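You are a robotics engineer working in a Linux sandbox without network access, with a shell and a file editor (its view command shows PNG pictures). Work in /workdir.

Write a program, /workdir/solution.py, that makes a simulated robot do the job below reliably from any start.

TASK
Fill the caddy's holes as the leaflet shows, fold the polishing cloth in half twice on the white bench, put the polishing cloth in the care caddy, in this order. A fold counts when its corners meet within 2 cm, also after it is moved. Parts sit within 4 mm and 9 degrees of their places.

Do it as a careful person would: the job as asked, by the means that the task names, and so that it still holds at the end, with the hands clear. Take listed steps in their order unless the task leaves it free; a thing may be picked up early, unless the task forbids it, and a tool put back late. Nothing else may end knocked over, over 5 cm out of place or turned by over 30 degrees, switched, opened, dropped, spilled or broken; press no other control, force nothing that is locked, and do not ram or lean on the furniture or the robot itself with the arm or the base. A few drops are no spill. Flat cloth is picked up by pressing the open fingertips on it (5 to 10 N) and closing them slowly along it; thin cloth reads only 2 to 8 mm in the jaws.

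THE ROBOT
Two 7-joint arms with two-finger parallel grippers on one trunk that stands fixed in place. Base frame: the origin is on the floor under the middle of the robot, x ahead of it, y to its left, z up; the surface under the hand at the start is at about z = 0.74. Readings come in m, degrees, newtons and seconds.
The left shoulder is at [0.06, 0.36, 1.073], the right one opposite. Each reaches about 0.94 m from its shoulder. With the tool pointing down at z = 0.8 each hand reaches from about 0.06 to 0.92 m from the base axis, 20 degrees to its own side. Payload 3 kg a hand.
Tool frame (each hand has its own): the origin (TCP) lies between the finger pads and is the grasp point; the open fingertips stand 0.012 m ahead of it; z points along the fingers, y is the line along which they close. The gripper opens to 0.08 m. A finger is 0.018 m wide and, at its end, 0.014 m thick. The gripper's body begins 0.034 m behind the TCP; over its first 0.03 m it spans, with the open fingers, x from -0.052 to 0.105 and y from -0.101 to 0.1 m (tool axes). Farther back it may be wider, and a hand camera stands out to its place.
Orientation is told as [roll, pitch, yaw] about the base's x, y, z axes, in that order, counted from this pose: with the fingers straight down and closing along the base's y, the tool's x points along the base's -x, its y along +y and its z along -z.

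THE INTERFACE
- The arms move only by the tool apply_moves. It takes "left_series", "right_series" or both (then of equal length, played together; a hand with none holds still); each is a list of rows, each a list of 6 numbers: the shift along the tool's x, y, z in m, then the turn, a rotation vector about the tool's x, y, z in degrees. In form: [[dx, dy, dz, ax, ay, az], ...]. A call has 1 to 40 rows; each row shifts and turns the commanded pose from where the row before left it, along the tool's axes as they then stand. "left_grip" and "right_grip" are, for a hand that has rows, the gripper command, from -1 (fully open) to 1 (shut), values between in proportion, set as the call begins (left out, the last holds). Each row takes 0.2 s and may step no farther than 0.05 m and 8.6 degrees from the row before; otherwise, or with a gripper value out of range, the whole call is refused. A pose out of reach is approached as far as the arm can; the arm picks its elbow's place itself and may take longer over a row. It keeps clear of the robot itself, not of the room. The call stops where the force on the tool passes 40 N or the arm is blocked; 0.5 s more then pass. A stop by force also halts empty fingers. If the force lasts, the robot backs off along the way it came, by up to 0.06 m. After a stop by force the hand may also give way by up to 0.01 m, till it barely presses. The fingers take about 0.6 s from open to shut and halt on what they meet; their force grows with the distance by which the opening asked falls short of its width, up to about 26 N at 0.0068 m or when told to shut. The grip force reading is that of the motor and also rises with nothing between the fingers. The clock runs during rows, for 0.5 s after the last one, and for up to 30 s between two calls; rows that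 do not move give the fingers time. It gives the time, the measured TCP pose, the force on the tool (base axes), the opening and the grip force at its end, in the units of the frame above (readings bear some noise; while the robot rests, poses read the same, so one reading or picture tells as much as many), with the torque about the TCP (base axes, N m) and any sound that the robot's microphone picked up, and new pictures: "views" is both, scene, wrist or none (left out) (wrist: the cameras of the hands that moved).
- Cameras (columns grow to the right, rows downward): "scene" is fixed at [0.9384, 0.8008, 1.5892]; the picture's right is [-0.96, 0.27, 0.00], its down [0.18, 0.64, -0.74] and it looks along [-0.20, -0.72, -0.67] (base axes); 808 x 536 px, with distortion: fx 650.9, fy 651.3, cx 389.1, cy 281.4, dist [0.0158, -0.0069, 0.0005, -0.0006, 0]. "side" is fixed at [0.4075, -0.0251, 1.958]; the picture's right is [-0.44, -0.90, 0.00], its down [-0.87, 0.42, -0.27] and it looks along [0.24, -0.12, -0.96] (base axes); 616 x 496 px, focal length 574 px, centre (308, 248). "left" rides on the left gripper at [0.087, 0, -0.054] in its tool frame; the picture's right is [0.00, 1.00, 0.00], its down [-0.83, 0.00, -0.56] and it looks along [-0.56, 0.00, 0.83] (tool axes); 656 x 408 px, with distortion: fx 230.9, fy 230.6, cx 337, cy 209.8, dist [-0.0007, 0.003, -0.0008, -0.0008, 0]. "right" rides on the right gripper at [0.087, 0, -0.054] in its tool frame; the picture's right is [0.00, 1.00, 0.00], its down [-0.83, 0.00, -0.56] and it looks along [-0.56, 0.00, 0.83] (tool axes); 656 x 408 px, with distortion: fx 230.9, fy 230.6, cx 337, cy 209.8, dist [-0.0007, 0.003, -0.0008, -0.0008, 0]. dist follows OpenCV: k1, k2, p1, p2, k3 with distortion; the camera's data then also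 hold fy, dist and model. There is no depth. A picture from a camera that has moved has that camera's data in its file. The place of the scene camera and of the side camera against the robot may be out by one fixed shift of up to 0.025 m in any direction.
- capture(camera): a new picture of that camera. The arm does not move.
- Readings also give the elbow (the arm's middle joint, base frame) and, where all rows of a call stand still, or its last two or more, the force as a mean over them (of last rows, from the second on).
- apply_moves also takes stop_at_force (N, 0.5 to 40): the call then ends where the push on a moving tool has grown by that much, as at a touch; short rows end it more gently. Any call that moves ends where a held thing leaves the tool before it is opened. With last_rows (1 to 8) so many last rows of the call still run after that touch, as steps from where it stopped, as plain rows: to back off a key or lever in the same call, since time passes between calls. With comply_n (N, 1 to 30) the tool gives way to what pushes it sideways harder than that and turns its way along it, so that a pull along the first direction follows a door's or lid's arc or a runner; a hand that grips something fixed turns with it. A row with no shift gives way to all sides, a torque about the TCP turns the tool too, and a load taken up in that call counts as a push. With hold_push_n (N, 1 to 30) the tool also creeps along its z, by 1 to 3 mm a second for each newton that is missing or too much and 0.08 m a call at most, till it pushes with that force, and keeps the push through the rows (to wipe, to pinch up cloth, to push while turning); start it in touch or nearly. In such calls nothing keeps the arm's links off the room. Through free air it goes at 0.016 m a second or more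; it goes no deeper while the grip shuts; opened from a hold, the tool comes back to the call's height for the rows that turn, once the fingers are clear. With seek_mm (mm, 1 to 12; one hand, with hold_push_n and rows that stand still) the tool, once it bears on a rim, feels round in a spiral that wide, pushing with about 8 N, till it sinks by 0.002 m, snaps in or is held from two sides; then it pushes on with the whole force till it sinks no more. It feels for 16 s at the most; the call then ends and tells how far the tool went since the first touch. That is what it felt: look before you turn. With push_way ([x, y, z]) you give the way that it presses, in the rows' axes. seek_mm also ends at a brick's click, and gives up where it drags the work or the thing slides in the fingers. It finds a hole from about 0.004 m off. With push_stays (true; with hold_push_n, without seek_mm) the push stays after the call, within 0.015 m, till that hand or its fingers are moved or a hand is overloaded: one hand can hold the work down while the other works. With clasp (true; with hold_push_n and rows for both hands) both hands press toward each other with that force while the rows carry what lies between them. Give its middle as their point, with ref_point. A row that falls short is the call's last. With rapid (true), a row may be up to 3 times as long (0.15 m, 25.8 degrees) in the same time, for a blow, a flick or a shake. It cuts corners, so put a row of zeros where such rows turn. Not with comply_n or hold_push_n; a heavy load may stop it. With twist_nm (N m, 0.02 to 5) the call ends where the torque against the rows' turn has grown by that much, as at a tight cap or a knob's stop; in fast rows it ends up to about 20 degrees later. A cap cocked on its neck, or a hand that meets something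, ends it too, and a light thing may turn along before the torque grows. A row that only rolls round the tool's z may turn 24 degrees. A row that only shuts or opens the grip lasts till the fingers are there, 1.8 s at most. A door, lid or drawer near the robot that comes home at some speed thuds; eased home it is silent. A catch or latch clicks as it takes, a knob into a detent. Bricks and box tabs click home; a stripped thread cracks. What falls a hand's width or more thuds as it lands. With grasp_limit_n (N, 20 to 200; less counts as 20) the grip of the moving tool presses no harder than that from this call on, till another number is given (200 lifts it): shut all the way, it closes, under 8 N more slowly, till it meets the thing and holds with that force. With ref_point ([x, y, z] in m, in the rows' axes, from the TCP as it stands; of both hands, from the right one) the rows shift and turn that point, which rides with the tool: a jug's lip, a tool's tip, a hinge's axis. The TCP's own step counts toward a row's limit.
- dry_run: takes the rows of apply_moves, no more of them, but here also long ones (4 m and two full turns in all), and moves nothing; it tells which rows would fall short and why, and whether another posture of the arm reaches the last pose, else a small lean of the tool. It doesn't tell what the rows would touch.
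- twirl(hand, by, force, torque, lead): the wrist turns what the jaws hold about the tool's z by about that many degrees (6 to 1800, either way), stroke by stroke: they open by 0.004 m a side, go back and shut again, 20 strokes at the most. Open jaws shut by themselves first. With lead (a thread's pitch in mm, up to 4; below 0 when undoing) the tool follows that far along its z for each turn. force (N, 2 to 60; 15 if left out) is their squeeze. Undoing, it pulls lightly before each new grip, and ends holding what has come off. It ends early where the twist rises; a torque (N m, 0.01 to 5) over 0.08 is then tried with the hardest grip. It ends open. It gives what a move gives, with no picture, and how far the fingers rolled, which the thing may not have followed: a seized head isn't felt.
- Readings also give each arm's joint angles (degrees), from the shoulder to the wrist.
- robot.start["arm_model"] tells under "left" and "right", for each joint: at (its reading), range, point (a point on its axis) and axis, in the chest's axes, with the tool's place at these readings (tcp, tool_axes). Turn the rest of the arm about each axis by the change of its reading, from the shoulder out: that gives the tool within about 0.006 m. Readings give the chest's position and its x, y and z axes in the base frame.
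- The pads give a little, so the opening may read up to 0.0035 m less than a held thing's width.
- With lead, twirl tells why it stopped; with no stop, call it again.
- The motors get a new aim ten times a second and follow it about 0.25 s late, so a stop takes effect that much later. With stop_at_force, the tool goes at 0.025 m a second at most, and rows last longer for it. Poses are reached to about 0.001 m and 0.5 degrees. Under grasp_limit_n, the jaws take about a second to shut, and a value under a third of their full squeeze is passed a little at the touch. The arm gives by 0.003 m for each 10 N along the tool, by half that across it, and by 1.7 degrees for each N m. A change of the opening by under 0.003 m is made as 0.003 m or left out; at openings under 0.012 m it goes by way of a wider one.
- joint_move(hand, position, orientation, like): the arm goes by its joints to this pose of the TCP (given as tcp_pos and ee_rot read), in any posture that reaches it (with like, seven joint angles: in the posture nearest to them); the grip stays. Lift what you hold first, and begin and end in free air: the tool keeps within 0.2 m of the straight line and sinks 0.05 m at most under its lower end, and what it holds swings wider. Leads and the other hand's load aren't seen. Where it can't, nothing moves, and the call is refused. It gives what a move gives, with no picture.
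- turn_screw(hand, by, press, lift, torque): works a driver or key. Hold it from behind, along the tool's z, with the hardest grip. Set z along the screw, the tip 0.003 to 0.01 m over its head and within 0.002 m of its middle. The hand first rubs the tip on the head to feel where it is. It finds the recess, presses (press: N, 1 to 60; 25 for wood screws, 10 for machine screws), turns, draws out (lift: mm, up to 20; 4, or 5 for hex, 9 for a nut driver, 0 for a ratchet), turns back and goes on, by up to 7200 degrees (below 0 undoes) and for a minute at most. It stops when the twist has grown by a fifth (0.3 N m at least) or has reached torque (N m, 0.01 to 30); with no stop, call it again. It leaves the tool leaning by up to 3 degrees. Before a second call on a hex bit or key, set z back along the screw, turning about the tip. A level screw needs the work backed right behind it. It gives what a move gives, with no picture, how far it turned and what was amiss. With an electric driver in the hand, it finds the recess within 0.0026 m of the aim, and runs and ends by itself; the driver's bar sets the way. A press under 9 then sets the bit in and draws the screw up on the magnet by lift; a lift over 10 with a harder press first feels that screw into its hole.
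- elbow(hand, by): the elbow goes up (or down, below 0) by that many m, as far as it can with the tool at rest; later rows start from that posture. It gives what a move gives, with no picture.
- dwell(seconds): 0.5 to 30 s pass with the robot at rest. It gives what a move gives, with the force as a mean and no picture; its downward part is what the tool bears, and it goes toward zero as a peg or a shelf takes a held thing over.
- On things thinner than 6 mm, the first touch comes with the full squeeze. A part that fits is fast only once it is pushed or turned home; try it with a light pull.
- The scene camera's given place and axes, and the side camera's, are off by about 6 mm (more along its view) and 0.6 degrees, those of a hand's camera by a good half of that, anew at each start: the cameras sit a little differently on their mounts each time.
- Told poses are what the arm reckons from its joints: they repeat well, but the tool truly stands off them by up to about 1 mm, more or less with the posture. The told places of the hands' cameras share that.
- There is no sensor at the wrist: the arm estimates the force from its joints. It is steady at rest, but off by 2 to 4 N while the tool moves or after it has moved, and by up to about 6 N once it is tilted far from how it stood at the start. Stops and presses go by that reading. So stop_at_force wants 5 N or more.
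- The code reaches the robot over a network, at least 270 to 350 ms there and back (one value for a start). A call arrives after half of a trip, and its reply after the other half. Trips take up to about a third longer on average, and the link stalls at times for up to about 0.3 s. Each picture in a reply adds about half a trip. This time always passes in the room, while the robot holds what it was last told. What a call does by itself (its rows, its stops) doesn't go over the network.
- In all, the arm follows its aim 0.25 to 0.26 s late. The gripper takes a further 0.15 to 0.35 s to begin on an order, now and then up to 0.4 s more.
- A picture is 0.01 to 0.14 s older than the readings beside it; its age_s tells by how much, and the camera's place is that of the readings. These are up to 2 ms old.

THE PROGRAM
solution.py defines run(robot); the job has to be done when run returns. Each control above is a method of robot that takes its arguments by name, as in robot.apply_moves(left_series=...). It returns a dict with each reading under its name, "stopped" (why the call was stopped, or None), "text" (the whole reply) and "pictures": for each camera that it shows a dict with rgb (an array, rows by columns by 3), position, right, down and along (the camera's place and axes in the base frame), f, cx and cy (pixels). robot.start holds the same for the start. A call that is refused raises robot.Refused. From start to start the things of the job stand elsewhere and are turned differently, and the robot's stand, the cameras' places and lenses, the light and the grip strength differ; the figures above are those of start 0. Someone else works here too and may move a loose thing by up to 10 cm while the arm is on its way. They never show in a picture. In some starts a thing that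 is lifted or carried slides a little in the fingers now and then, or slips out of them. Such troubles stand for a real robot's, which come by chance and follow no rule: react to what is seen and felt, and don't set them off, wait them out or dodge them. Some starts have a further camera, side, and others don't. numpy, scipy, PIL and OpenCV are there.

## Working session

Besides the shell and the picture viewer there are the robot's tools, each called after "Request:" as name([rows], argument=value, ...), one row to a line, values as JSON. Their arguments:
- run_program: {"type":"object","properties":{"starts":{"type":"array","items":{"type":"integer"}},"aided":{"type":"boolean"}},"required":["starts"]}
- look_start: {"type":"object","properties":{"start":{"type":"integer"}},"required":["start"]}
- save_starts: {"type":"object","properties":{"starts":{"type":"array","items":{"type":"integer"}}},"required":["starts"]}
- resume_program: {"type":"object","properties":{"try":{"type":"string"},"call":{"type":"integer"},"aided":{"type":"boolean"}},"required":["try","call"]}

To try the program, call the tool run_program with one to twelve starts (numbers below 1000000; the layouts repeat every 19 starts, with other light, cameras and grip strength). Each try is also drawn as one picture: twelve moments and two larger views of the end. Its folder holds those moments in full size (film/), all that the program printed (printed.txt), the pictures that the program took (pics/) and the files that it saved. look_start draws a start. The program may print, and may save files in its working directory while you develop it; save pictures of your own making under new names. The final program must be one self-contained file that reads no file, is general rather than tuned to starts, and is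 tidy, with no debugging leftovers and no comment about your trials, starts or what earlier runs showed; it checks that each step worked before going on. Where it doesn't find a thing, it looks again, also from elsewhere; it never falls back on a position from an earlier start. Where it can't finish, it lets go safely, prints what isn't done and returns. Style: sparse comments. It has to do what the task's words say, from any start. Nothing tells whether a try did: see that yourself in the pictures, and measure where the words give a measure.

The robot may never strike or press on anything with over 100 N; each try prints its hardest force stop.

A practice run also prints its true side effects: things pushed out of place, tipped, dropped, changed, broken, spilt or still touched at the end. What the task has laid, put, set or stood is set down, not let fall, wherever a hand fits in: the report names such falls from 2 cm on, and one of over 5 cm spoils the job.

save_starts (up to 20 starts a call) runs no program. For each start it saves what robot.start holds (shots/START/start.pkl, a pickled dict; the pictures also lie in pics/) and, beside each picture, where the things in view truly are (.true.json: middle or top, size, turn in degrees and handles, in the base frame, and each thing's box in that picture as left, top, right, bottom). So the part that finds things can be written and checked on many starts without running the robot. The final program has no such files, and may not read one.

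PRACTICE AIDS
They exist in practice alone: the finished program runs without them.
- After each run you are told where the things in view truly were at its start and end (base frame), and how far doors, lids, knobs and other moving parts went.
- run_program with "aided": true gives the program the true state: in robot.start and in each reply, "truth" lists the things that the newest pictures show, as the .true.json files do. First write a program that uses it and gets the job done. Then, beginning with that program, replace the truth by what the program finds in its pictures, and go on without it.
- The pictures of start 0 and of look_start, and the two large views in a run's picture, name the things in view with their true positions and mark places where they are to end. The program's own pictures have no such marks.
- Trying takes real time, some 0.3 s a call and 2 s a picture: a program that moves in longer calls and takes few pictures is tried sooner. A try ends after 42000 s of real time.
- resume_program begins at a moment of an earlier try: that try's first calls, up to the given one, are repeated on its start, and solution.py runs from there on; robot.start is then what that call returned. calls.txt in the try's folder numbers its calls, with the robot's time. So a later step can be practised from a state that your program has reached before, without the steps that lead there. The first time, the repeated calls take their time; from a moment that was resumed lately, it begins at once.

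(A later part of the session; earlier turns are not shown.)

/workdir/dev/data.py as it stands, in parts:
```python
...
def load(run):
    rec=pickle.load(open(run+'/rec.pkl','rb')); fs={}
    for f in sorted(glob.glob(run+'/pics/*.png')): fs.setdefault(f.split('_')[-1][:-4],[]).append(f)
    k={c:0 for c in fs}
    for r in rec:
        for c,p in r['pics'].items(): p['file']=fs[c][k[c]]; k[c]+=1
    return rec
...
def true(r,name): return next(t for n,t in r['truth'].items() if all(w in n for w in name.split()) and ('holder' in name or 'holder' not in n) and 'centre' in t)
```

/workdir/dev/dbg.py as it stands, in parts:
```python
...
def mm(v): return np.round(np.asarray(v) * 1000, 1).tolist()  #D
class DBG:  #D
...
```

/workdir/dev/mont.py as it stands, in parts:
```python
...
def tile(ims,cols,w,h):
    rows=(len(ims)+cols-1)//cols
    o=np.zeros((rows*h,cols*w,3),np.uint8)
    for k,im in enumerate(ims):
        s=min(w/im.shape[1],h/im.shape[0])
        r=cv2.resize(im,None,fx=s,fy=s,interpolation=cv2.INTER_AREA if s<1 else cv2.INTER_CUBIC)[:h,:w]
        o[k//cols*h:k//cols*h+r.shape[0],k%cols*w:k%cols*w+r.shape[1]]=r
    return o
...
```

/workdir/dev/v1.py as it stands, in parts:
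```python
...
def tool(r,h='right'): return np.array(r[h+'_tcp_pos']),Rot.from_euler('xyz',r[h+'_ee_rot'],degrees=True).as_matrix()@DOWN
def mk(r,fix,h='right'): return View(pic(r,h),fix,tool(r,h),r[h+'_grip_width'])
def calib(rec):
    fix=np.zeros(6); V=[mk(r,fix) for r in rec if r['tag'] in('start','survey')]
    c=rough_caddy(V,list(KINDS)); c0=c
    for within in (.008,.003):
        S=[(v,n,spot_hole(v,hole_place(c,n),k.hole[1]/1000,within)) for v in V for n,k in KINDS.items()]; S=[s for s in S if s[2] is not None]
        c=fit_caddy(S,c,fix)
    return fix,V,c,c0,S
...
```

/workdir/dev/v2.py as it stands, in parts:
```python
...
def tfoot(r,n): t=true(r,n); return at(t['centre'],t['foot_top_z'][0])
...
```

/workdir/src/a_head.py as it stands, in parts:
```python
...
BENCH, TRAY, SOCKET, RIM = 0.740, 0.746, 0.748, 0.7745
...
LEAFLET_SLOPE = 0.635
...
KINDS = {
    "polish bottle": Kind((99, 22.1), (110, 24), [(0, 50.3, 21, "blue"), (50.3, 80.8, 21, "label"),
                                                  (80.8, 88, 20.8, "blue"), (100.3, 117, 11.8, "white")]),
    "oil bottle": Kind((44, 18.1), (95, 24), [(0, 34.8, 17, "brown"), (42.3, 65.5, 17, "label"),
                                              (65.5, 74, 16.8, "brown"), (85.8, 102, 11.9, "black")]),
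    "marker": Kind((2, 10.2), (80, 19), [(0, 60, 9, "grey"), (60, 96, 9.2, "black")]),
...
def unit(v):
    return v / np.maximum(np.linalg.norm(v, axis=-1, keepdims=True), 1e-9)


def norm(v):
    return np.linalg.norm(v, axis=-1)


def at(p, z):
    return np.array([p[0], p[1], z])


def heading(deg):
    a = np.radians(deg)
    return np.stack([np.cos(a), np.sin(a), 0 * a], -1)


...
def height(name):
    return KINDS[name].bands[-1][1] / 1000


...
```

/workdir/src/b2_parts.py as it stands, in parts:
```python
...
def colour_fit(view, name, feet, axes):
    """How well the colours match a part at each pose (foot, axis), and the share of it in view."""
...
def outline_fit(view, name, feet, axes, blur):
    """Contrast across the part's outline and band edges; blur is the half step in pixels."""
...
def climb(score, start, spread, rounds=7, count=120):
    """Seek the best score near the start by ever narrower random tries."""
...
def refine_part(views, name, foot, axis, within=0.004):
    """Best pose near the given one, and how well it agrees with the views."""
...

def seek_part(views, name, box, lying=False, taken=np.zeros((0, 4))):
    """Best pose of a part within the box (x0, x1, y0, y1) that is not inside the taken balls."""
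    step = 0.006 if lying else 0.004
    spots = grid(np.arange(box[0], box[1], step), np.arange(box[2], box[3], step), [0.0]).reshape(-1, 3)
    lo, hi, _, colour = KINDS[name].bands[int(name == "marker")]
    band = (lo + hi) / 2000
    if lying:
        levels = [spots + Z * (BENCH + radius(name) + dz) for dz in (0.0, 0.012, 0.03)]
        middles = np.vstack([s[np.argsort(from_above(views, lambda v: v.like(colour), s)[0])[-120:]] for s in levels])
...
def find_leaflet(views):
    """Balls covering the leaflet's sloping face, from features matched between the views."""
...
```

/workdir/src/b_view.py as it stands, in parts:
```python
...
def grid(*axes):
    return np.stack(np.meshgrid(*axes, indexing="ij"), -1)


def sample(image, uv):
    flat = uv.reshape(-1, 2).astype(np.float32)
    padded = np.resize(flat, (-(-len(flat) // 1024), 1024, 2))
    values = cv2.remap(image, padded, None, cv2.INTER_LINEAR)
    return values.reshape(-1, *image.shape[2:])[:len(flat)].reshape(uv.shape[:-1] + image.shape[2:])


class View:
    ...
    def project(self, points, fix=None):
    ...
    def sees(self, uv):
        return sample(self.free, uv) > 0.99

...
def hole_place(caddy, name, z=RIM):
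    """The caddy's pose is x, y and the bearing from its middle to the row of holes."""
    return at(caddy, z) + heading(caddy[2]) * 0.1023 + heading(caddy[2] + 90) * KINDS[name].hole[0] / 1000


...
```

```bash
cd /workdir; cat dev/base.py dev/e15.py dev/e16.py; cat dev/fake.py dev/data.py dev/mont.py dev/show.py
```

```text
import numpy as np, pickle, os, time
from scipy.spatial.transform import Rotation as Rot
np.set_printoptions(precision=4,suppress=True,linewidth=200)
R0=np.diag([-1.,1,-1]); H=['left','right']; Z=np.array([0,0,1.])
def L(*a): print(*a,file=open('log.txt','a'))
def ori(yaw=0,lean=0,roll=0): return Rot.from_euler('xyz',[roll,-lean,yaw],degrees=True).as_matrix()@R0
def unit(v): return np.asarray(v,float)/np.linalg.norm(v)
def yawx(v): return np.degrees(np.arctan2(-v[1],-v[0]))
def startno(): return int(os.getcwd().split('start')[-1].split('_')[0])
def about(ax,deg): return Rot.from_rotvec(unit(ax)*np.radians(deg)).as_matrix()
def at(p,z): return np.array([p[0],p[1],z])
class B:
    def __init__(s,robot):
        s.robot=robot; s.r=robot.start; s.T={}; s.see(robot.start)
    def see(s,r):
        for t in r.get('truth',[]):
            s.T[t['name']+('T' if 'top' in t else '')]=t
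    def pose(s,h):
        r=s.r; return np.array(r[h+'_tcp_pos']),Rot.from_euler('xyz',r[h+'_ee_rot'],degrees=True).as_matrix()@R0
    def call(s,tag='',**k):
        t=time.time(); r=s.robot.apply_moves(**k); s.r=r; s.see(r)
        for h in H:
            if h+'_series' in k: L(tag,h[0],r[h+'_tcp_pos'],r[h+'_ee_rot'],'F',r[h+'_contact_force'],'w',r[h+'_grip_width'],r['clock'],r['stopped'] or '',round(time.time()-t),'J',np.round(r[h+'_joint angles']).astype(int).tolist())
        return r
    def series(s,ways,step,ang):
        cur={h:s.pose(h) for h in ways}; out={h:[] for h in ways}
        for i in range(len(next(iter(ways.values())))):
            n=1;d={}
            for h in ways:
                p0,Ra=cur[h]; p,R=ways[h][i]; p=np.array(p,float); rv=Rot.from_matrix(Ra.T@R).as_rotvec(); d[h]=(p0,Ra,p,rv); cur[h]=(p,R)
                n=max(n,int(np.ceil(max(np.linalg.norm(p-p0)/step,np.degrees(np.linalg.norm(rv))/ang))))
            for h,(p0,Ra,p,rv) in d.items():
                for j in range(n): out[h].append(list((Ra@Rot.from_rotvec(rv*j/n).as_matrix()).T@(p-p0)/n)+list(np.degrees(rv)/n))
        return {h+'_series':v for h,v in out.items()}
    def via(s,ways,step=0.04,ang=8,tag='',grip=None,**k):
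        if grip is not None:
            for h in ways: k[h+'_grip']=1-(grip[h] if isinstance(grip,dict) else grip)/0.04
        r=s.call(tag,**s.series(ways,step,ang),**k)
        if any(np.linalg.norm(s.pose(h)[0]-ways[h][-1][0])>0.006 for h in ways): L('!! short',tag,r['stopped'])
        return r
    def go(s,goals,**k): return s.via({h:[g] for h,g in goals.items()},**k)
    def still(s,hs,n,tag='',grip=None,**k):
        for h in hs:
            k[h+'_series']=[[0]*6]*n
            if grip is not None: k[h+'_grip']=1-(grip[h] if isinstance(grip,dict) else grip)/0.04
        return s.call(tag,**k)
    def corners(s): return np.array(s.T['polishing cloth']['own_corners'])
    def up(s,hs,dz,**k): return s.go({h:(s.pose(h)[0]+Z*dz,s.pose(h)[1]) for h in hs},**k)
    def pinch(s,goals,W,speed,F=7):
        hs=list(goals)
        s.go({h:(at(p,0.80),R) for h,(p,R) in goals.items()},grip=W)
        s.go({h:(at(p,0.7545),R) for h,(p,R) in goals.items()},step=0.02)
        s.still(hs,3,hold_push_n=F,tag='push')
        k={}
        if speed=='limit': k['grasp_limit_n']=25
        if speed=='steps': speed=3
        if isinstance(speed,int):
            for f in np.linspace(1,0.1,speed+1)[1:-1]: s.still(hs,1,grip={h:W[h]*f for h in hs},hold_push_n=F,tag='part')
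        s.still(hs,4,grip=0,hold_push_n=F,tag='shut',views='wrist',**k)
        return all(s.r[h+'_grip_width']>0.0013 for h in hs)
def mm(v): return np.round(np.asarray(v)*1000).astype(int).tolist()
def mm(v): return np.round(np.asarray(v)*1000).astype(int).tolist()
def dirv(a): return np.array([np.cos(np.radians(a)),np.sin(np.radians(a)),0])
def ang(v): return np.degrees(np.arctan2(v[1],v[0]))
ZT=0.7535
SW=[(0,0.135),(0.02,0.118),(0.045,0.098),(0.07,0.075),(0.095,0.05),(0.118,0.026),(0.135,0.012),(0.145,0.008)]
def pair(c,phi,half,ln=(0,0)):
    s=dirv(phi); return {'left':(c+s*half,about(np.cross(Z,s),ln[0])@ori(phi-180)),'right':(c-s*half,about(np.cross(Z,-s),ln[1])@ori(phi))}
def seq(b,P,**k): return b.via({h:[p[h] for p in P] for h in P[0]},**k)
def rep(b,tag,d,i=0):
    C=b.corners(); s=np.cross(Z,d); T=b.T['polishing cloth']
    L('##',tag,[mm([(c-C[i])@d,(c-C[i])@s,c[2]-.741]) for c in C],T['top_z'],T['lies_open'],'D',mm(max(np.linalg.norm(a-c) for a in C for c in C)))
def fold1(b,A,al,far,W=0.04):
    C=b.corners(); f=unit(at(C[3]+C[2]-C[0]-C[1],0)); phi=ang(f)+90; c=C.mean(0)+f*0.0035
    d,s=dirv(al),dirv(al+90); p1=al+180*(far=='right'); ln=(0,-10) if far=='right' else (0,10)
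    b.go(pair(at(c,0.9),phi,0.15),grip=W)
    ok=b.pinch(pair(c,phi,0.131),{h:W for h in H},3,7); L('# held',[b.r[h+'_grip_width']*1000 for h in H])
    if not ok: return
    G=A+d*0.151+s*(0.132-0.145); c2=G-s*0.02
    P=[pair(at(c,ZT+z),phi,0.131) for z in (0.015,0.04,0.075,0.11,0.145,0.16)]
    n=int(abs(p1-phi)/7)+1
    P+=[pair(at(c+(c2-c)*u,ZT+0.16),phi+(p1-phi)*u,0.131,np.array(ln)*u) for u in np.linspace(0,1,n+1)[1:]]
    seq(b,P+P[-1:]*3,tag='hoist')
    seq(b,[pair(at(G+s*u,ZT+z),p1,0.131,ln) for u,z in SW],tag='lay')
    b.still(H,3,grip=0.05); b.up(H,0.08,step=0.02); b.up(H,0.06)
    pl,pr=b.pose('left')[0],b.pose('right')[0]
    if far=='left': b.via({'left':[(pl+[0,0.04,0],ori(al-175)),(pl+[-.04,0.08,0],ori(al-130)),(pl+[-.15,0.1,0],ori(al-90))],'right':[(pr+[0,-0.12,0],ori(al+10)),(pr+[0,-0.2,0],ori(al+50)),(pr+[0,-0.22,0],ori(al+90))]},views='both')
    else: b.via({'left':[(pl+[0,0.05,0],ori(al-30)),(pl+[0.03,0.06,0],ori(al-90))],'right':[(pr+[-0.02,-0.12,0],ori(al+150)),(pr+[-0.2,-0.18,0],ori(al+90))]},views='both')
    rep(b,'fold1',d); return True

RHO=30
def RR(al,r,ln): return about(dirv(al+90),-r)@about(dirv(al),ln)@ori(al+90)
def scoop(b,xe,y,al,ln,other={}):
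    R=RR(al,RHO,ln); d=dirv(al); n=R[:,1]*np.sign(R[:,1]@d); W=0.08
    def T(u,z,w): return {'right':(np.array([xe+u,y+u*np.tan(np.radians(al)),0.7415+z])+n*w/2-0.012*R[:,2],R)}
    b.go({**other,**T(-0.05,0.1,W)},grip={'left':0.04,'right':W},views='wrist')
    seq(b,[T(-0.045,0.03,W),T(-0.034,-0.005,W),T(-0.022,-0.026,W)],step=0.015,tag='low',views='wrist')
    seq(b,[T(-0.007,-0.025,W),T(-0.006,0.001,W)],step=0.005,views='wrist',tag='scoop')
    for w in (0.062,0.044,0.026): seq(b,[T(-0.006,0.001,w)],step=0.004,grip=w,tag='part')
    b.still(['right'],1,grip=0.013); b.still(['right'],3,grip=0,views='wrist',tag='shut')
    return T(-0.006,0.001,0.026)['right'][0]+0.012*R[:,2]
def fold2(b,xe,al,V):
    near,end=[1,2],[0,3]; LN=V['ln']
    C=b.corners(); L('## fold1 over',mm(xe-C[near,0]),mm(C[near,2]-.741),mm(C[near,1]))
    d,s=dirv(al),dirv(al+90); E0=at(d*(C[end].mean(0)@d-0.303)+s*max(C[near]@s),0)
    RL=lambda a:about(-dirv(a),3)@ori(a-90)
    cl=E0+s*0.128+d*V['pin']; p=E0+s*0.010
    j=scoop(b,xe,p[1]+(xe-p[0])*d[1]/d[0],al,LN,{'left':(at(cl+s*0.04,0.88),RL(al))})
    ins={'right':(j-E0)@d,'left':V['pin']+0.02}
    b.pinch({'left':(cl,RL(al))},{'left':0.04},3,7)
    L('# held',[round(b.r[h+'_grip_width']*1000,1) for h in H],mm(ins['right']),mm(b.corners()[near,2]-.741))
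    if min(b.r[h+'_grip_width'] for h in H)<0.0006: return
    def P(u,z,th,r,a=0,y=E0[1]):
        d,s=dirv(a),dirv(a+90); t=d*np.cos(np.radians(th))+Z*np.sin(np.radians(th)); o={}
        for h,R,off,low in (('left',RL(a),0.128-V['in'],0.014),('right',RR(a,r,LN),0.010,0.012)):
            p=np.array([xe,y,0.7415+z])+d*u+s*off-t*ins[h]; p[2]=max(p[2],0.7415+low); o[h]=(p-0.012*R[:,2],R)
        return o
    u0=E0[0]-xe; rr=V['rho']
    seq(b,[P(u0+u,z,th,r,al*k) for u,z,th,r,k in [(0.003,0.03,155,RHO,1),(0.012,0.07,135,25,1),(0.03,0.12,120,20,1),(0.04,0.17,108,15,1),(0.04,0.22,100,10,1),(0.03,0.27,95,rr,.8),(0.015,0.325,90,rr,.4),(-0.012,0.325,90,rr,0)]]+[P(-0.03,0.325,90,rr)]*5,step=0.025,views='both',tag='lift')
    C=b.corners(); L('## hang',mm(C-[xe,E0[1],.741]))
    uf=V['uf']
    seq(b,[P(u,z,th,rr) for u,z,th in [(-0.03,0.26,90),(0,0.255,90),(0.03,0.235,85),(0.07,0.2,80),(0.11,0.17,70),(0.15,0.145,60),(0.19,0.125,52),(uf,0.115,48)]],step=0.02,views='both',tag='out')
    C=b.corners(); L('## out',mm(C[end]-[xe,E0[1],.741])); y=C[end,1].max(); v=V['v2']
    way=[(0.19,0.13,65),(0.15,0.14,85),(0.115,0.135,100),(0.08,0.115,115),(0.05,0.09,128),(0.025,0.062,140),(0.005,0.035,155),(-0.012,0.018,170),(-0.018,0.011,180)]
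    seq(b,[P(u+0.018-v,z,th,rr+(V['land']-rr)*k/8,0,E0[1]+(y-E0[1])*min(1,k/3)) for k,(u,z,th) in enumerate(way)],step=0.02,views='wrist',tag='back')
    L('## laid',mm(b.corners()-[xe,y,.741]))
    b.still(H,4,grip={'left':0.045,'right':0.07},views='wrist')
    (pl,Rl),(pr,Rr)=b.pose('left'),b.pose('right')
    b.via({'left':[(pl+Z*0.06,Rl),(pl+[0.03,0.04,0.13],Rl)],'right':[(pr+[-0.02,0,0.05],Rr),(pr+[-0.02,-0.02,0.11],Rr)]},step=0.025,views='both')
    b.go({'left':(np.array([0.55,0.5,1.0]),ori(-60))},views='scene')
    C=b.corners(); L('## fold2',mm(C-[xe,y,.741]),b.T['polishing cloth']['top_z'],'D',mm(spread(C))); return True
def spread(C): return max(np.linalg.norm(a-c) for a in C for c in C)
def move(b,xe,V):
    C=b.corners()
    if spread(C)>0.045: return
    off=V['off']; j=scoop(b,xe,C[:,1].max()+off,0,0); C=b.corners()
    L('# held',[b.r['right_grip_width']*1000],mm(C-j),'D',mm(spread(C)))
    if b.r['right_grip_width']<0.001: return
    tip=lambda p,R:(p-0.012*R[:,2],R)
    b.via({'right':[tip(j+[u,0,z],RR(0,r,0)) for u,z,r in [(0.005,0.025,28),(0.02,0.06,22),(0.05,0.1,12),(0.07,0.135,4),(0.08,0.17,0),(0.08,0.3,0)]]},step=0.025,views='both')
    C=b.corners(); L('## hung',mm(C-b.pose('right')[0]),'D',mm(spread(C)))
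    t=b.T['care caddyT']; c=np.array(t['top']); row=dirv(t['yaw']+90); yw=ang(row); yw+=360*(yw<-100); R=ori(yw)
    d=-R[:,1]*np.sign(RR(0,0,0)[0,1])*-1; n=0.125
    G=c-row*(0.075-off)-d*(0.075-0.02)
    p0=b.pose('right')[0]; S=at(G+d*n,p0[2])
    b.via({'right':[(p0+(S-p0)*u,ori(90+(yw-90)*u)) for u in (.25,.5,.75,1)]+[(S,R)]*3},step=0.03,views='wrist')
    b.via({'right':[tip(at(G+d*n*(1-u/0.145),0.7475+max(0.007,z*n/0.131)),R) for u,z in SW]},step=0.02,views='wrist')
    C=b.corners(); L('## down',mm([(q-C[0])@np.c_[d,row,Z] for q in C]),'D',mm(spread(C)))
    b.still(['right'],3,grip=0.04,views='wrist'); b.up(['right'],0.08,step=0.02,views='wrist'); b.up(['right'],0.08,views='both')
    C=b.corners(); T=b.T['polishing cloth']; L('## moved',mm([(q-C[0])@np.c_[d,row,Z] for q in C]),T['top_z'],T['lies_open'],'D',mm(spread(C)))
D={'al':-12,'v':.020,'pin':.024,'ln':10,'rho':5,'uf':.228,'v2':.018,'land':30,'off':.04,'in':.002}
VAR=[{},dict(off=.015,uf=.222,v2=.024),dict(off=.07,land=10,ln=5),dict(al=-6,pin=.032,off=.03,rho=15,v=.018),dict(off=.05,uf=.234,v2=.016,pin=.028),dict(al=0,pin=.042,v=.017,off=.025,**{'in':.005})]
def run(robot):
    b=B(robot); V={**D,**VAR[startno()//19%6]}; L(V)
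    try:
        xe=b.T['white benchT']['top'][0]-0.36; A=np.array([xe-V['v'],b.T['marker holder']['centre'][1]+0.155-0.2*np.sin(np.radians(V['al'])),0])
        if fold1(b,A,V['al'],'left') and fold2(b,xe,V['al'],V): move(b,xe,V)
    except Exception:
        import traceback; L('!! crash',traceback.format_exc())
def mm(v): return np.round(np.asarray(v)*1000).astype(int).tolist()
def dirv(a): return np.array([np.cos(np.radians(a)),np.sin(np.radians(a)),0])
def ang(v): return np.degrees(np.arctan2(v[1],v[0]))
ZT=0.7535
SW=[(0,0.135),(0.02,0.118),(0.045,0.098),(0.07,0.075),(0.095,0.05),(0.118,0.026),(0.135,0.012),(0.145,0.008)]
def pair(c,phi,half,ln=(0,0)):
    s=dirv(phi); return {'left':(c+s*half,about(np.cross(Z,s),ln[0])@ori(phi-180)),'right':(c-s*half,about(np.cross(Z,-s),ln[1])@ori(phi))}
def seq(b,P,**k): return b.via({h:[p[h] for p in P] for h in P[0]},**k)
def rep(b,tag,d,i=0):
    C=b.corners(); s=np.cross(Z,d); T=b.T['polishing cloth']
    L('##',tag,[mm([(c-C[i])@d,(c-C[i])@s,c[2]-.741]) for c in C],T['top_z'],T['lies_open'],'D',mm(max(np.linalg.norm(a-c) for a in C for c in C)))

def drag(b,p,R,dv,F,W=0.08):
    b.go({'right':(at(p,0.79),R)},grip=W); b.go({'right':(at(p,0.758),R)},step=0.02)
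    b.still(['right'],4,hold_push_n=F,tag='push',views='wrist'); C0=b.corners()
    n=int(np.linalg.norm(dv)/0.004)+1
    b.call('drag',right_series=[list(R.T@np.array(dv)/n)+[0,0,0]]*n,hold_push_n=F)
    b.up(['right'],0.08,step=0.02,views='wrist'); L('## drag',F,mm(dv),mm(b.corners()-C0))
def run(robot):
    b=B(robot); pl,pr=b.pose('left')[0],b.pose('right')[0]
    b.via({'left':[(pl+[0,0.03,0.02],ori(-170)),(pl+[0,0.15,0.02],ori(-130)),(pl+[-.1,0.3,0.02],ori(-90))],'right':[(pr+[0,-0.12,0],ori(10)),(pr+[0,-0.15,0],ori(50)),(pr+[0.1,-0.1,0],ori(90))]},views='both')
    for F,dy in ((4,0.02),(4,-0.02),(9,0.02),(9,-0.02)):
        c=b.corners().mean(0); drag(b,c+[0,0.1 if dy>0 else 0.03,0],ori(90),[0,dy,0],F)
    for F,dx in ((4,0.03),(4,-0.02),(9,-0.015)):
        C=b.corners(); c=C[[0,3]].mean(0)+[-0.03,0.065,0] if dx>0 else C[[1,2]].mean(0)+[0.035,0.065,0]; drag(b,c,ori(0),[dx,0,0],F)
# kinematic stand-in to catch programming errors: python dev/fake.py START
import sys,pickle,os,numpy as np,importlib.util
sys.path.insert(0,'/workdir/dev')
from lay import truth
from scipy.spatial.transform import Rotation as Rot
R0=np.diag([-1.,1,-1]); n=int(sys.argv[1])
class F:
    class Refused(Exception): pass
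    def __init__(s):
        s.start=pickle.load(open(f'/workdir/shots/{n%19}/start.pkl','rb')); s.start['truth']=list(truth(n%19).values()); s.r=dict(s.start)
    def dry_run(s,**k):
        assert len(next(iter(k.values())))<=40; return {'text':'every row is in reach'}
    def apply_moves(s,**k):
        r=s.r=dict(s.r); ls={len(k[h+'_series']) for h in('left','right') if h+'_series' in k}; assert len(ls)==1 and 1<=min(ls)<=40,ls
        for h in('left','right'):
            if h+'_series' not in k: continue
            p=np.array(r[h+'_tcp_pos']); R=Rot.from_euler('xyz',r[h+'_ee_rot'],degrees=True).as_matrix()@R0
            for w in k[h+'_series']:
                assert np.linalg.norm(w[:3])<=.05 and np.linalg.norm(w[3:])<=8.6
                p=p+R@w[:3]; R=R@Rot.from_rotvec(w[3:],degrees=True).as_matrix()
            r[h+'_tcp_pos']=p.round(4).tolist(); r[h+'_ee_rot']=Rot.from_matrix(R@R0).as_euler('xyz',degrees=True).round(1).tolist()
            if h+'_grip' in k: assert abs(k[h+'_grip'])<=1; r[h+'_grip_width']=max(.002,round((1-k[h+'_grip'])*.04,4))
        r['clock']+=.2*min(ls)+.8; return r
os.makedirs(f'/tmp/f_start{n}',exist_ok=True); os.chdir(f'/tmp/f_start{n}'); open('log.txt','w')
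sp=importlib.util.spec_from_file_location('s','/workdir/solution.py'); m=importlib.util.module_from_spec(sp); sp.loader.exec_module(m); m.run(F())
print(''.join(l for l in open('log.txt') if len(sys.argv)>2 or not l.startswith(' ') or 'File' in l))
import pickle,glob,json,cv2,numpy as np
def load(run):
    rec=pickle.load(open(run+'/rec.pkl','rb')); fs={}
    for f in sorted(glob.glob(run+'/pics/*.png')): fs.setdefault(f.split('_')[-1][:-4],[]).append(f)
    k={c:0 for c in fs}
    for r in rec:
        for c,p in r['pics'].items(): p['file']=fs[c][k[c]]; k[c]+=1
    return rec
def pic(r,c='right'): return {**r['pics'][c],'rgb':cv2.imread(r['pics'][c]['file'])[...,::-1].copy()}
def true(r,name): return next(t for n,t in r['truth'].items() if all(w in n for w in name.split()) and ('holder' in name or 'holder' not in n) and 'centre' in t)
import pickle,json,numpy as np,cv2,sys
def tile(ims,cols,w,h):
    rows=(len(ims)+cols-1)//cols
    o=np.zeros((rows*h,cols*w,3),np.uint8)
    for k,im in enumerate(ims):
        s=min(w/im.shape[1],h/im.shape[0])
        r=cv2.resize(im,None,fx=s,fy=s,interpolation=cv2.INTER_AREA if s<1 else cv2.INTER_CUBIC)[:h,:w]
        o[k//cols*h:k//cols*h+r.shape[0],k%cols*w:k%cols*w+r.shape[1]]=r
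    return o
if __name__=='__main__':
  for part,(a,b) in enumerate([(1,7),(7,13),(13,19)]):
    ims=[]
    for i in range(a,b):
        s=pickle.load(open(f'shots/{i}/start.pkl','rb'))
        im=s['pictures']['scene']['rgb'][...,::-1].copy()
        cv2.putText(im,str(i),(10,30),0,1,(0,0,255),2)
        ims.append(im)
    cv2.imwrite(f'v/scene{part}.png',tile(ims,3,660,450))
import sys,cv2,glob
sys.path.insert(0,'/workdir/dev')
from mont import tile
out=sys.argv[1]; cols=int(sys.argv[2]); w=int(sys.argv[3]); fs=sys.argv[4:]
ims=[]
for f in fs:
    im=cv2.imread(f); cv2.putText(im,f.split('/')[-1][:-4],(5,18),0,0.6,(0,255,255),2); ims.append(im)
h=int(w*ims[0].shape[0]/ims[0].shape[1])
cv2.imwrite(out,tile(ims,cols,w,h))
```

View /workdir/start0/pics/000_scene.png

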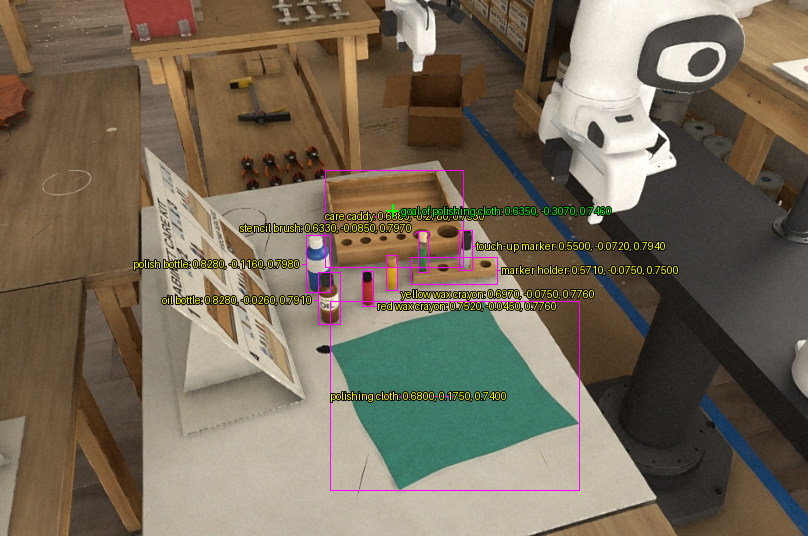

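```bash
cd /workdir; cat dev/v2.py dev/v5.py dev/v6.py dev/kin.py; ls runs | tr '\n' ' '
```

```text
from v1 import *
exec(open('/workdir/src/b2_parts.py').read())
def tfoot(r,n): t=true(r,n); return at(t['centre'],t['foot_top_z'][0])
if __name__=='__main__':
  for run in sys.argv[1:]:
    rec=load(run); fix,V,c,c0,S=calib(rec); t0=time.time(); taken=np.zeros((0,4)); out=[]
    for n in KINDS:
        f,a,s=seek_part(V,n,(.3,1.0,-.55,.35),taken=taken); taken=np.vstack([taken,part_balls(n,f,a)]); o=f"{n[:3]} {mm((f-tfoot(rec[5],n))[:2])} {DBG.alt[:0:-1]}"
        r=next((r for r in rec if r['tag']=='hover '+n),rec[3]); v=mk(r,fix); f2,_,s2=refine_part([v],n,f,a); R=tool(r)[1]; e=f2-tfoot(r,n)
        out.append(o+f" h{mm([e@unit(at(R[:,0],0)),e@R[:,1]])} {s2:.2f} L{r['right_ee_rot'][1]:.0f}")
    print(run[-3:],'%.1fs'%(time.time()-t0)); print('   '+'\n   '.join(' | '.join(out[i:i+2]) for i in (0,2,4)))
from v2 import *
from mont import tile
ims=[]
for run,n,tags in [('020_start203','yellow crayon',['lying']),('020_start204','polish bottle',['lying']),('020_start205','oil bottle',['lying']),('020_start207','brush',['lying']),('020_start208','red crayon',['lying']),
     ('020_start204','oil bottle',['up oil','carry marker','up marker']),('020_start205','red crayon',['carry red','hover yel','carry yel']),('019_start197','marker',['carry marker','hover brush'])]:
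    rec=load('/workdir/runs/'+run); fix,V,c,c0,S=calib(rec); rs=[r for r in rec if r['tag'].startswith(tuple(tags))][-3:]; V=[mk(r,fix) for r in rs]; t=true(rs[-1],n); p=t['centre']; t0=time.time()
    box=(p[0]-.2,p[0]+.2,p[1]-.2,p[1]+.2); tk=np.vstack([part_balls(m,tfoot(rs[-1],m),Z) for m in KINDS if m!=n]); fu=seek_part(V,n,box,False,tk); f,a,s=seek_part(V,n,box,True,tk)
    print(run[-3:],n,'up %.2f'%fu[2],DBG.alt,mm(f+a*height(n)/2-p),'tilt',t['tilt'],round(np.degrees(np.arccos(a[2]))),'%.1fs'%(time.time()-t0))
    v=V[-1]; im=np.clip(v.rgb[...,::-1]*170,0,255).astype(np.uint8).copy(); uv=v.project(np.array([f,f+a*height(n)])).astype(int); cv2.line(im,tuple(uv[0]),tuple(uv[1]),(255,0,255),1); cv2.circle(im,tuple(uv[1]),3,(0,255,255),1); ims.append(im)
cv2.imwrite('/workdir/v/a.png',tile(ims,4,480,300))
from v2 import *
for run in sys.argv[1:]:
    rec=load(run); fix,V,c,c0,S=calib(rec); t0=time.time(); b=find_leaflet(V); t1=time.time(); T=rec[-1]['truth']; lf=[t for n,t in T.items() if 'leaf' in n]
    xe=find_edge(V,0)
    print(run[-3:],b is not None and [np.round(x,3).tolist() for x in DBG.leaf],lf and (np.round(lf[0]['centre']-heading(lf[0]['yaw']+90)*.0965,3)[:2],lf[0]['yaw']+90),'%.1fs'%(t1-t0),'edge',xe and mm(xe-T['white benchT']['top'][0]+.36))
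import numpy as np, pickle
from scipy.spatial.transform import Rotation as Rot
from scipy.optimize import least_squares
M=pickle.load(open('/workdir/shots/0/start.pkl','rb'))['arm_model']
R0=np.diag([-1.,1,-1]); Z=np.array([0,0,1.]); CH=np.array([0,0,1.073])
def fk(h,q):
    m=M[h]; R=np.eye(3); t=np.zeros(3); P=[];A=[]
    for a,p,d in zip(np.array(m['axis']),np.array(m['point']),np.radians(np.array(q)-m['at'])):
        P.append(R@p+t+CH); A.append(R@a)
        Q=Rot.from_rotvec(a/np.linalg.norm(a)*d).as_matrix(); t=R@(p-Q@p)+t; R=R@Q
    return R@m['tcp']+t+CH,R@np.array(m['tool_axes']).T,np.array(P),np.array(A)
def ik(h,p,R,q0,w=0.0003):
    lo,hi=np.array(M[h]['range']).T; home=np.array([0,0,0,125,0,60,0.]); wt=np.array([.3,0,1,0,1,0,0])
    def f(q):
        a,B,_,_=fk(h,q); return np.r_[(a-p)*10,Rot.from_matrix(B@R.T).as_rotvec()*2,(q-home)*wt*w]
    q=least_squares(f,np.clip(q0,lo+1,hi-1),bounds=(lo,hi)).x
    return q,np.linalg.norm(fk(h,q)[0]-p)
def ori(yaw=0,lean=0,roll=0): return Rot.from_euler('xyz',[roll,-lean,yaw],degrees=True).as_matrix()@R0
def about(ax,deg): return Rot.from_rotvec(np.array(ax)/np.linalg.norm(ax)*np.radians(deg)).as_matrix()
def dirv(a): return np.array([np.cos(np.radians(a)),np.sin(np.radians(a)),0])
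def segd(a,b,c,d):
    u=np.linspace(0,1,15)[:,None]; return np.linalg.norm((a+(b-a)*u)[:,None]-(c+(d-c)*u)[None],axis=2).min()
def caps(h,q):
    p,R,P,A=fk(h,q); z=R[:,2]
    return {'up':(P[0],P[2],.07),'fore':(P[3],P[4],.065),'w6':(P[4],p-z*.207,.05),'w7':(p-z*.25,p-z*.11,.046)}
def gap(ql,qr):
    a,b=caps('left',ql),caps('right',qr)
    return min((round(segd(*a[i][:2],*b[j][:2])-a[i][2]-b[j][2],3),i,j) for i in a for j in b)
if __name__=='__main__':
    np.set_printoptions(precision=3,suppress=True,linewidth=200)
    print(fk('left',[98,21,-52,172,0,-32,-40])[0],fk('right',[32,16,15,141,-109,19,58])[0],gap([98,21,-52,172,0,-32,-40],[32,16,15,141,-109,19,58]),gap([88,24,-43,169,0,-33,-41],[31,23,15,137,-115,19,62]))
    for al in (-20,-35):
      for xe,y in [(.3,.05),(.35,.05),(.35,.2),(.4,.2),(.5,.05),(.5,.2)]:
        d=dirv(al); s=dirv(al+90); A=np.array([xe-.02,y,.75]); out=[]
        ql,qr=np.array([0,0,0,125,0,60,-60.]),np.array([40,0,0,125,0,60,-60.])
        for nm,pr,Rr,pl,Rl in [('lay',A+d*.28+s*.145,ori(al+180),A+d*.02+s*.145,ori(al)),
            ('scoop',A-d*.01,about(s,-30)@ori(al+90),A+d*.025+s*.135,ori(al-90)),
            ('top',A+d*.1+Z*.15+s*.008,ori(al+90),A+d*.1+s*.135+Z*.15,ori(al-90)),
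            ('land',A+d*.24+s*.008,ori(al+90),A+d*.24+s*.135,ori(al-90))]:
            ql,e1=ik('left',pl,Rl,ql); qr,e2=ik('right',pr,Rr,qr)
            print(al,xe,y,nm,ql.round().astype(int),qr.round().astype(int),round(e1+e2,3),gap(ql,qr))
002_start3 003_start1 004_start1 005_start1 005_start13 006_start1 006_start108 006_start13 006_start20 006_start32 006_start39 006_start51 006_start58 006_start70 006_start77 006_start89 006_start96 007_start1 007_start108 007_start13 007_start20 007_start32 007_start39 007_start51 007_start58 007_start70 007_start77 007_start89 007_start96 008_start1 008_start16 009_start1 009_start108 009_start13 009_start20 009_start32 009_start39 009_start51 009_start58 009_start70 009_start77 009_start89 009_start96 010_start1 010_start101 010_start20 010_start25 010_start39 010_start44 010_start58 010_start6 010_start63 010_start77 010_start82 010_start96 011_start1 011_start101 011_start20 011_start25 011_start39 011_start44 011_start58 011_start6 011_start63 011_start77 011_start82 011_start96 012_start1 012_start101 012_start20 012_start25 012_start39 012_start44 012_start58 012_start6 012_start63 012_start77 012_start82 012_start96 013_start1 013_start101 013_start20 013_start25 013_start39 013_start44 013_start58 013_start6 013_start63 013_start77 013_start82 013_start96 014_start1 014_start101 014_start20 014_start25 014_start39 014_start44 014_start58 014_start6 014_start63 014_start77 014_start82 014_start96 015_start6 016_start1 016_start101 016_start20 016_start25 016_start39 016_start44 016_start58 016_start6 016_start63 016_start77 016_start82 016_start96 017_start1 017_start101 017_start20 017_start25 017_start39 017_start44 017_start58 017_start6 017_start63 017_start77 017_start82 017_start96 018_start6 019_start190 019_start191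 019_start192 019_start193 019_start194 019_start195 019_start196 019_start197 019_start198 019_start199 020_start200 020_start201 020_start202 020_start203 020_start204 020_start205 020_start206 020_start207 020_start208 
```

```bash
cd /workdir; cat > dev/v7.py <<'EOF'
from v2 import *
from mont import tile
import glob
ims=[]
for run in sorted(glob.glob('/workdir/runs/019_*')+glob.glob('/workdir/runs/020_*')):
    rec=load(run); fix,V,c,c0,S=calib(rec); find_leaflet(V); _,_,yaw,mid,w,_=DBG.leaf
    a=heading(yaw); l=np.cross(Z,a); up=unit(a*LEAFLET_SLOPE+Z)
    P=at(mid,BENCH)+grid(np.linspace(.31,0,230),np.linspace(.23,-.23,330))@[up,l]
    v=max(V,key=lambda v:v.sees(v.project(P)).sum()); im=np.clip(sample(v.rgb,v.project(P))[...,::-1]*170,0,255).astype(np.uint8).copy(); cv2.putText(im,str(int(run[-3:])%19),(3,16),0,.6,(0,0,255),2); ims.append(im)
cv2.imwrite('/workdir/v/a.png',tile(ims,5,330,230))
EOF
cd dev && python v7.py; cd ..; grep -h "survey" runs/020_start200/log.txt | cut -c1-200
```

```text
  survey l [0.4998, 0.4803, 1.0607] [0.0, 0.3, -59.9] F [0.5, -0.9, 0.3] w 0.0799 3.4 J [4, -16, -18, 137, -6, 59, -70]  
  survey r [0.62, -0.0194, 1.0392] [-0.1, 4.7, -65.1] F [-0.6, 1.0, 0.4] w 0.0799 3.4 J [14, 21, 18, 96, -2, 63, 97]  
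  survey r [0.6598, -0.0008, 1.0405] [0.3, 5.2, 0.0] F [-0.1, -1.0, -0.2] w 0.0799 7.1 J [12, 34, 25, 77, -11, 76, 36]  
  survey r [0.6604, -0.2997, 1.04] [-0.1, 4.9, 0.2] F [0.3, -0.1, -0.3] w 0.0799 10.1 J [-10, 14, 17, 104, -4, 67, 8]  
  survey r [0.6603, -0.2599, 1.0402] [0.1, 5.1, 89.7] F [0.4, -1.0, -0.7] w 0.0799 13.9 J [-16, 14, 29, 106, -13, 63, -71]  
  survey r [0.6992, -0.2002, 1.05] [0.0, 5.0, 170.1] F [-1.1, 0.3, 0.2] w 0.0799 17.8 J [-21, 23, 41, 98, -20, 61, -144]  
```

View /workdir/v/a.png

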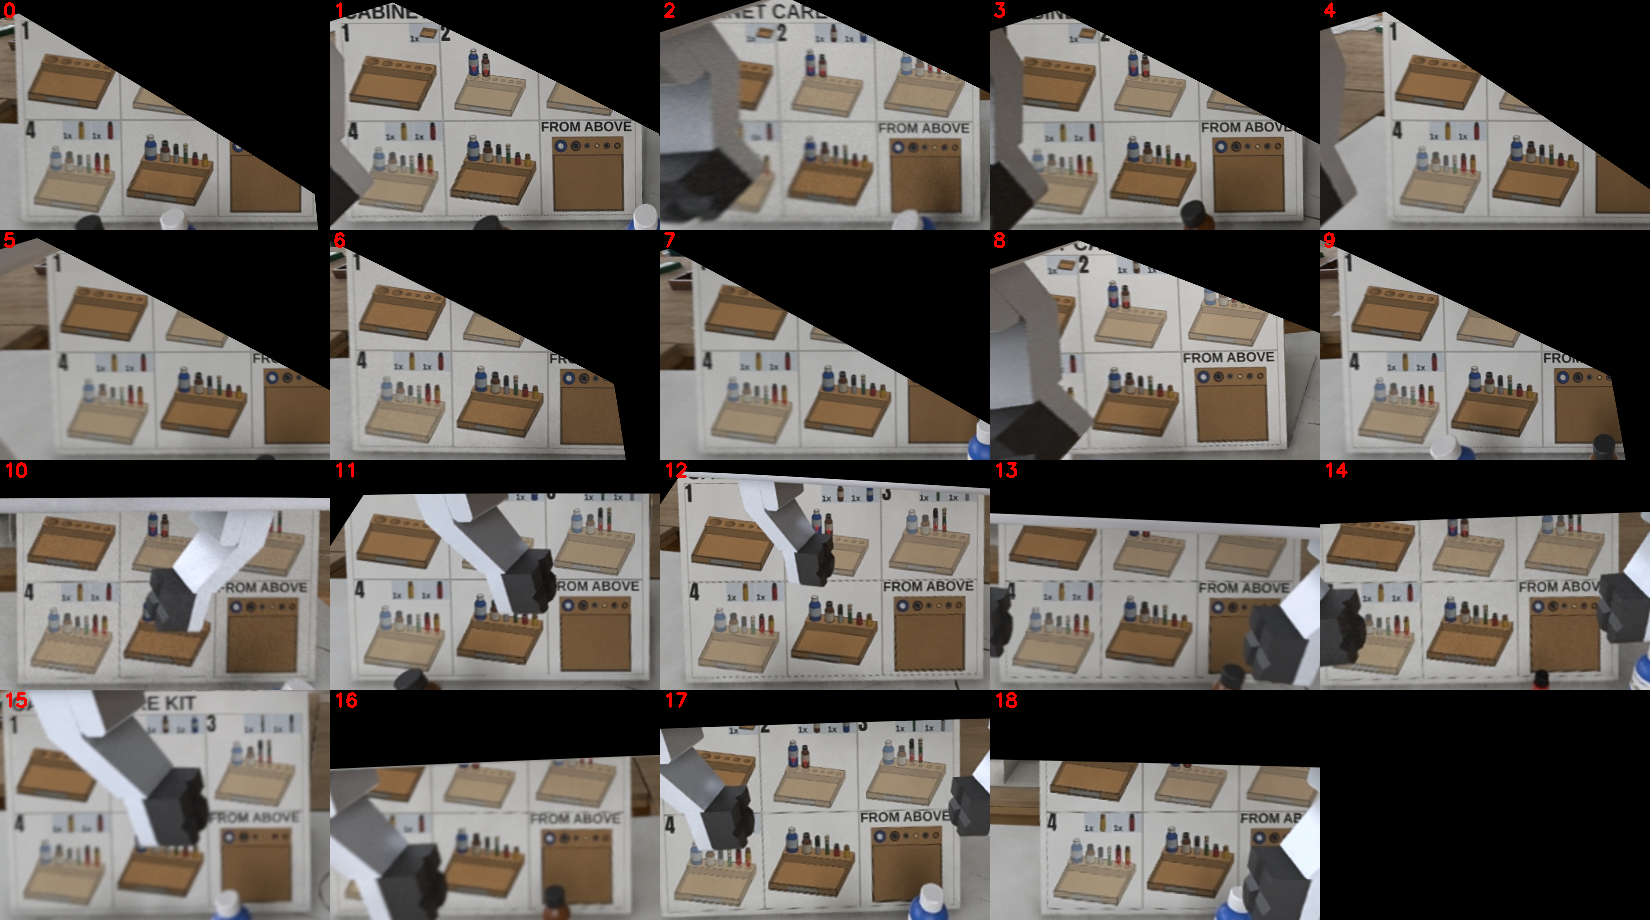

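```bash
cd /workdir; python - <<'EOF'
s=open('src/b2_parts.py').read()
new='''def held_pose(view, name, foot, axis):
    """Pose of a part that may have slid or swung between the pads."""
    tcp, R = view.tool

    def poses(x):
        swing = Rot.from_rotvec(R[:, 1] * x[:, 1:2])
        return tcp + swing.apply(foot - tcp - axis * x[:, :1] + np.cross(R[:, 1], axis) * x[:, 2:]), swing.apply(axis)

    def score(x, scale):
        return (outline_fit(view, name, *poses(x), max(1.0, 4 * scale)) + 0.3 * colour_fit(view, name, *poses(x))[0]
                - 0.01 * np.log1p(((x / [0.003, 0.015, 0.001]) ** 2).sum(1)))

    coarse = grid(np.arange(-0.009, 0.028, 0.003), np.arange(-0.9, 0.91, 0.05), [-0.004, 0, 0.004]).reshape(-1, 3)
    tries = np.array([climb(score, x, np.array([0.003, 0.03, 0.002])) for x in (np.zeros(3), coarse[score(coarse, 1).argmax()])])
    best = tries[score(tries, 0).argmax()]
    feet, axes = poses(best[None])
    DBG.held = (mm(best[0]), round(np.degrees(best[1]), 1), mm(best[2]), round(float(score(best[None], 0)[0]), 2), round(float(score(np.zeros((1, 3)), 0)[0]), 2))  #D
    return feet[0], axes[0]


def seek_part('''
s=s.replace('def seek_part(',new); open('src/b2_parts.py','w').write(s)
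EOF
cat > dev/v8.py <<'EOF'
from v2 import *
import glob
E={n:[] for n in KINDS}; Q={n:[] for n in KINDS}
for run in sorted(glob.glob('/workdir/runs/019_*')+glob.glob('/workdir/runs/020_*')):
    rec=load(run); fix,V,c,c0,S=calib(rec)
    for r in rec:
        if r['tag'].startswith('carry') and r['right_grip_width']>.005 and 'right' in r['pics']:
            n=r['tag'][6:]; v=mk(r,fix); p,R=tool(r); t=true(r,n)
            if t['tilt']>10: continue
            f0=p-Z*KINDS[n].hold[0]/1000; f,a=held_pose(v,n,f0,Z); tr=np.array(t['centre'])-Z*height(n)/2; h=np.cross(R[:,1],Z)
            E[n].append([(tr-f0)@h*1e3,(f+a*height(n)/2-t['centre'])@h*1e3,(tr-f0)[2]*1e3,(f-tr)[2]*1e3,DBG.held[1],t['tilt'],DBG.held[3],DBG.held[4]])
        if r['tag'].startswith('up ') and 'right' in r['pics']:
            n=r['tag'][3:]; v=mk(r,fix); t=true(r,n); g=hole_place(c,n,SOCKET); f,a,q=refine_part([v],n,g,Z)
            Q[n].append((round(q,2),round(norm(f-g)*1e3),*([] if norm(tfoot(r,n)-g)<.005 else ['BAD'])))
for n in KINDS:
    e=np.array(E[n]); print(n,len(e),'true dx sd %.1f | err mean %.1f sd %.1f max %.1f'%(e[:,0].std(),e[:,1].mean(),e[:,1].std(),abs(e[:,1]).max()),'| slide true min %.0f err %.1f sd %.1f max %.1f'%(e[:,2].min(),e[:,3].mean(),e[:,3].std(),abs(e[:,3]).max()),'| tilt %.1f sd %.1f max %.1f true %.1f'%(e[:,4].mean(),e[:,4].std(),abs(e[:,4]).max(),e[:,5].max()),'q %.2f %.2f'%(e[:,6].min(),e[:,7].min()))
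    print('   ',str([tuple(map(lambda x:x if isinstance(x,str) else float(x),q)) for q in Q[n]]).replace('.0)',')').replace(' ',''))
EOF
cd dev && time python v8.py
```

```text
polish bottle 16 true dx sd 0.5 | err mean 0.8 sd 0.6 max 1.9 | slide true min -3 err -0.5 sd 0.8 max 1.8 | tilt -0.2 sd 0.3 max 0.8 true 1.0 q 0.35 0.28
    [(0.61,2),(0.62,2),(0.59,2),(0.62,3),(0.57,1),(0.58,2),(0.65,3),(0.43,3),(0.57,2),(0.47,1),(0.48,1),(0.47,3),(0.53,3),(0.46,1),(0.52,2),(0.01,3.0,'BAD')]
oil bottle 16 true dx sd 0.7 | err mean 0.8 sd 0.6 max 1.9 | slide true min -1 err -1.0 sd 0.9 max 3.0 | tilt -0.2 sd 0.3 max 0.8 true 1.0 q 0.22 0.22
    [(0.3,1),(0.49,2),(0.44,1),(0.46,2),(0.45,2),(0.37,1),(0.37,2),(0.35,3),(0.37,1),(0.47,2),(0.4,2),(0.31,3),(0.42,2),(0.11,4.0,'BAD'),(0.43,3),(0.43,1)]
marker 17 true dx sd 0.6 | err mean 2.3 sd 1.9 max 7.1 | slide true min -3 err -2.7 sd 1.6 max 5.1 | tilt 0.1 sd 0.8 max 2.0 true 1.0 q 0.34 0.28
    [(0.41,1),(0.42,2),(0.38,3),(0.37,1),(0.33,1),(0.4,1),(0.54,1),(0.35,3),(0.45,2),(0.49,1),(0.41,2),(0.32,3),(0.37,2),(0.38,2),(0.36,1),(0.41,4),(0.42,3)]
brush 17 true dx sd 0.7 | err mean 1.7 sd 3.7 max 16.1 | slide true min -14 err 0.0 sd 3.4 max 12.7 | tilt -0.5 sd 4.3 max 15.7 true 1.0 q 0.29 0.27
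    [(0.44,2),(0.51,3),(0.28,11.0,'BAD'),(0.37,1),(0.5,1),(0.43,1),(0.55,1),(0.44,1),(0.41,3),(0.5,2),(0.5,2),(0.42,1),(0.48,1),(0.5,1),(0.36,1),(0.5,1),(0.43,2)]
red crayon 16 true dx sd 0.7 | err mean 3.0 sd 3.8 max 16.8 | slide true min -19 err -3.2 sd 5.8 max 18.6 | tilt -2.1 sd 6.7 max 19.7 true 1.0 q 0.31 0.21
    [(0.33,2),(0.55,2),(0.31,17.0,'BAD'),(0.49,3),(0.48,2),(0.33,2),(0.42,3),(0.48,1),(0.53,3),(0.5,1),(0.5,3),(0.51,3),(0.54,1),(0.53,2),(0.33,3),(0.43,1)]
yellow crayon 17 true dx sd 0.9 | err mean 0.8 sd 0.8 max 2.1 | slide true min -1 err 0.1 sd 0.9 max 2.7 | tilt -0.1 sd 0.3 max 1.0 true 2.0 q 0.17 0.15
    [(0.37,1),(0.46,2),(0.16,9.0,'BAD'),(0.35,2),(0.36,7),(0.43,1),(0.45,1),(0.48,2),(0.18,9.0,'BAD'),(0.45,1),(0.41,3),(0.45,1),(0.39,1),(0.39,0),(0.39,1),(0.47,1),(0.51,1)]
real	1m41.806s
user	1m40.214s
sys	0m0.538s
```

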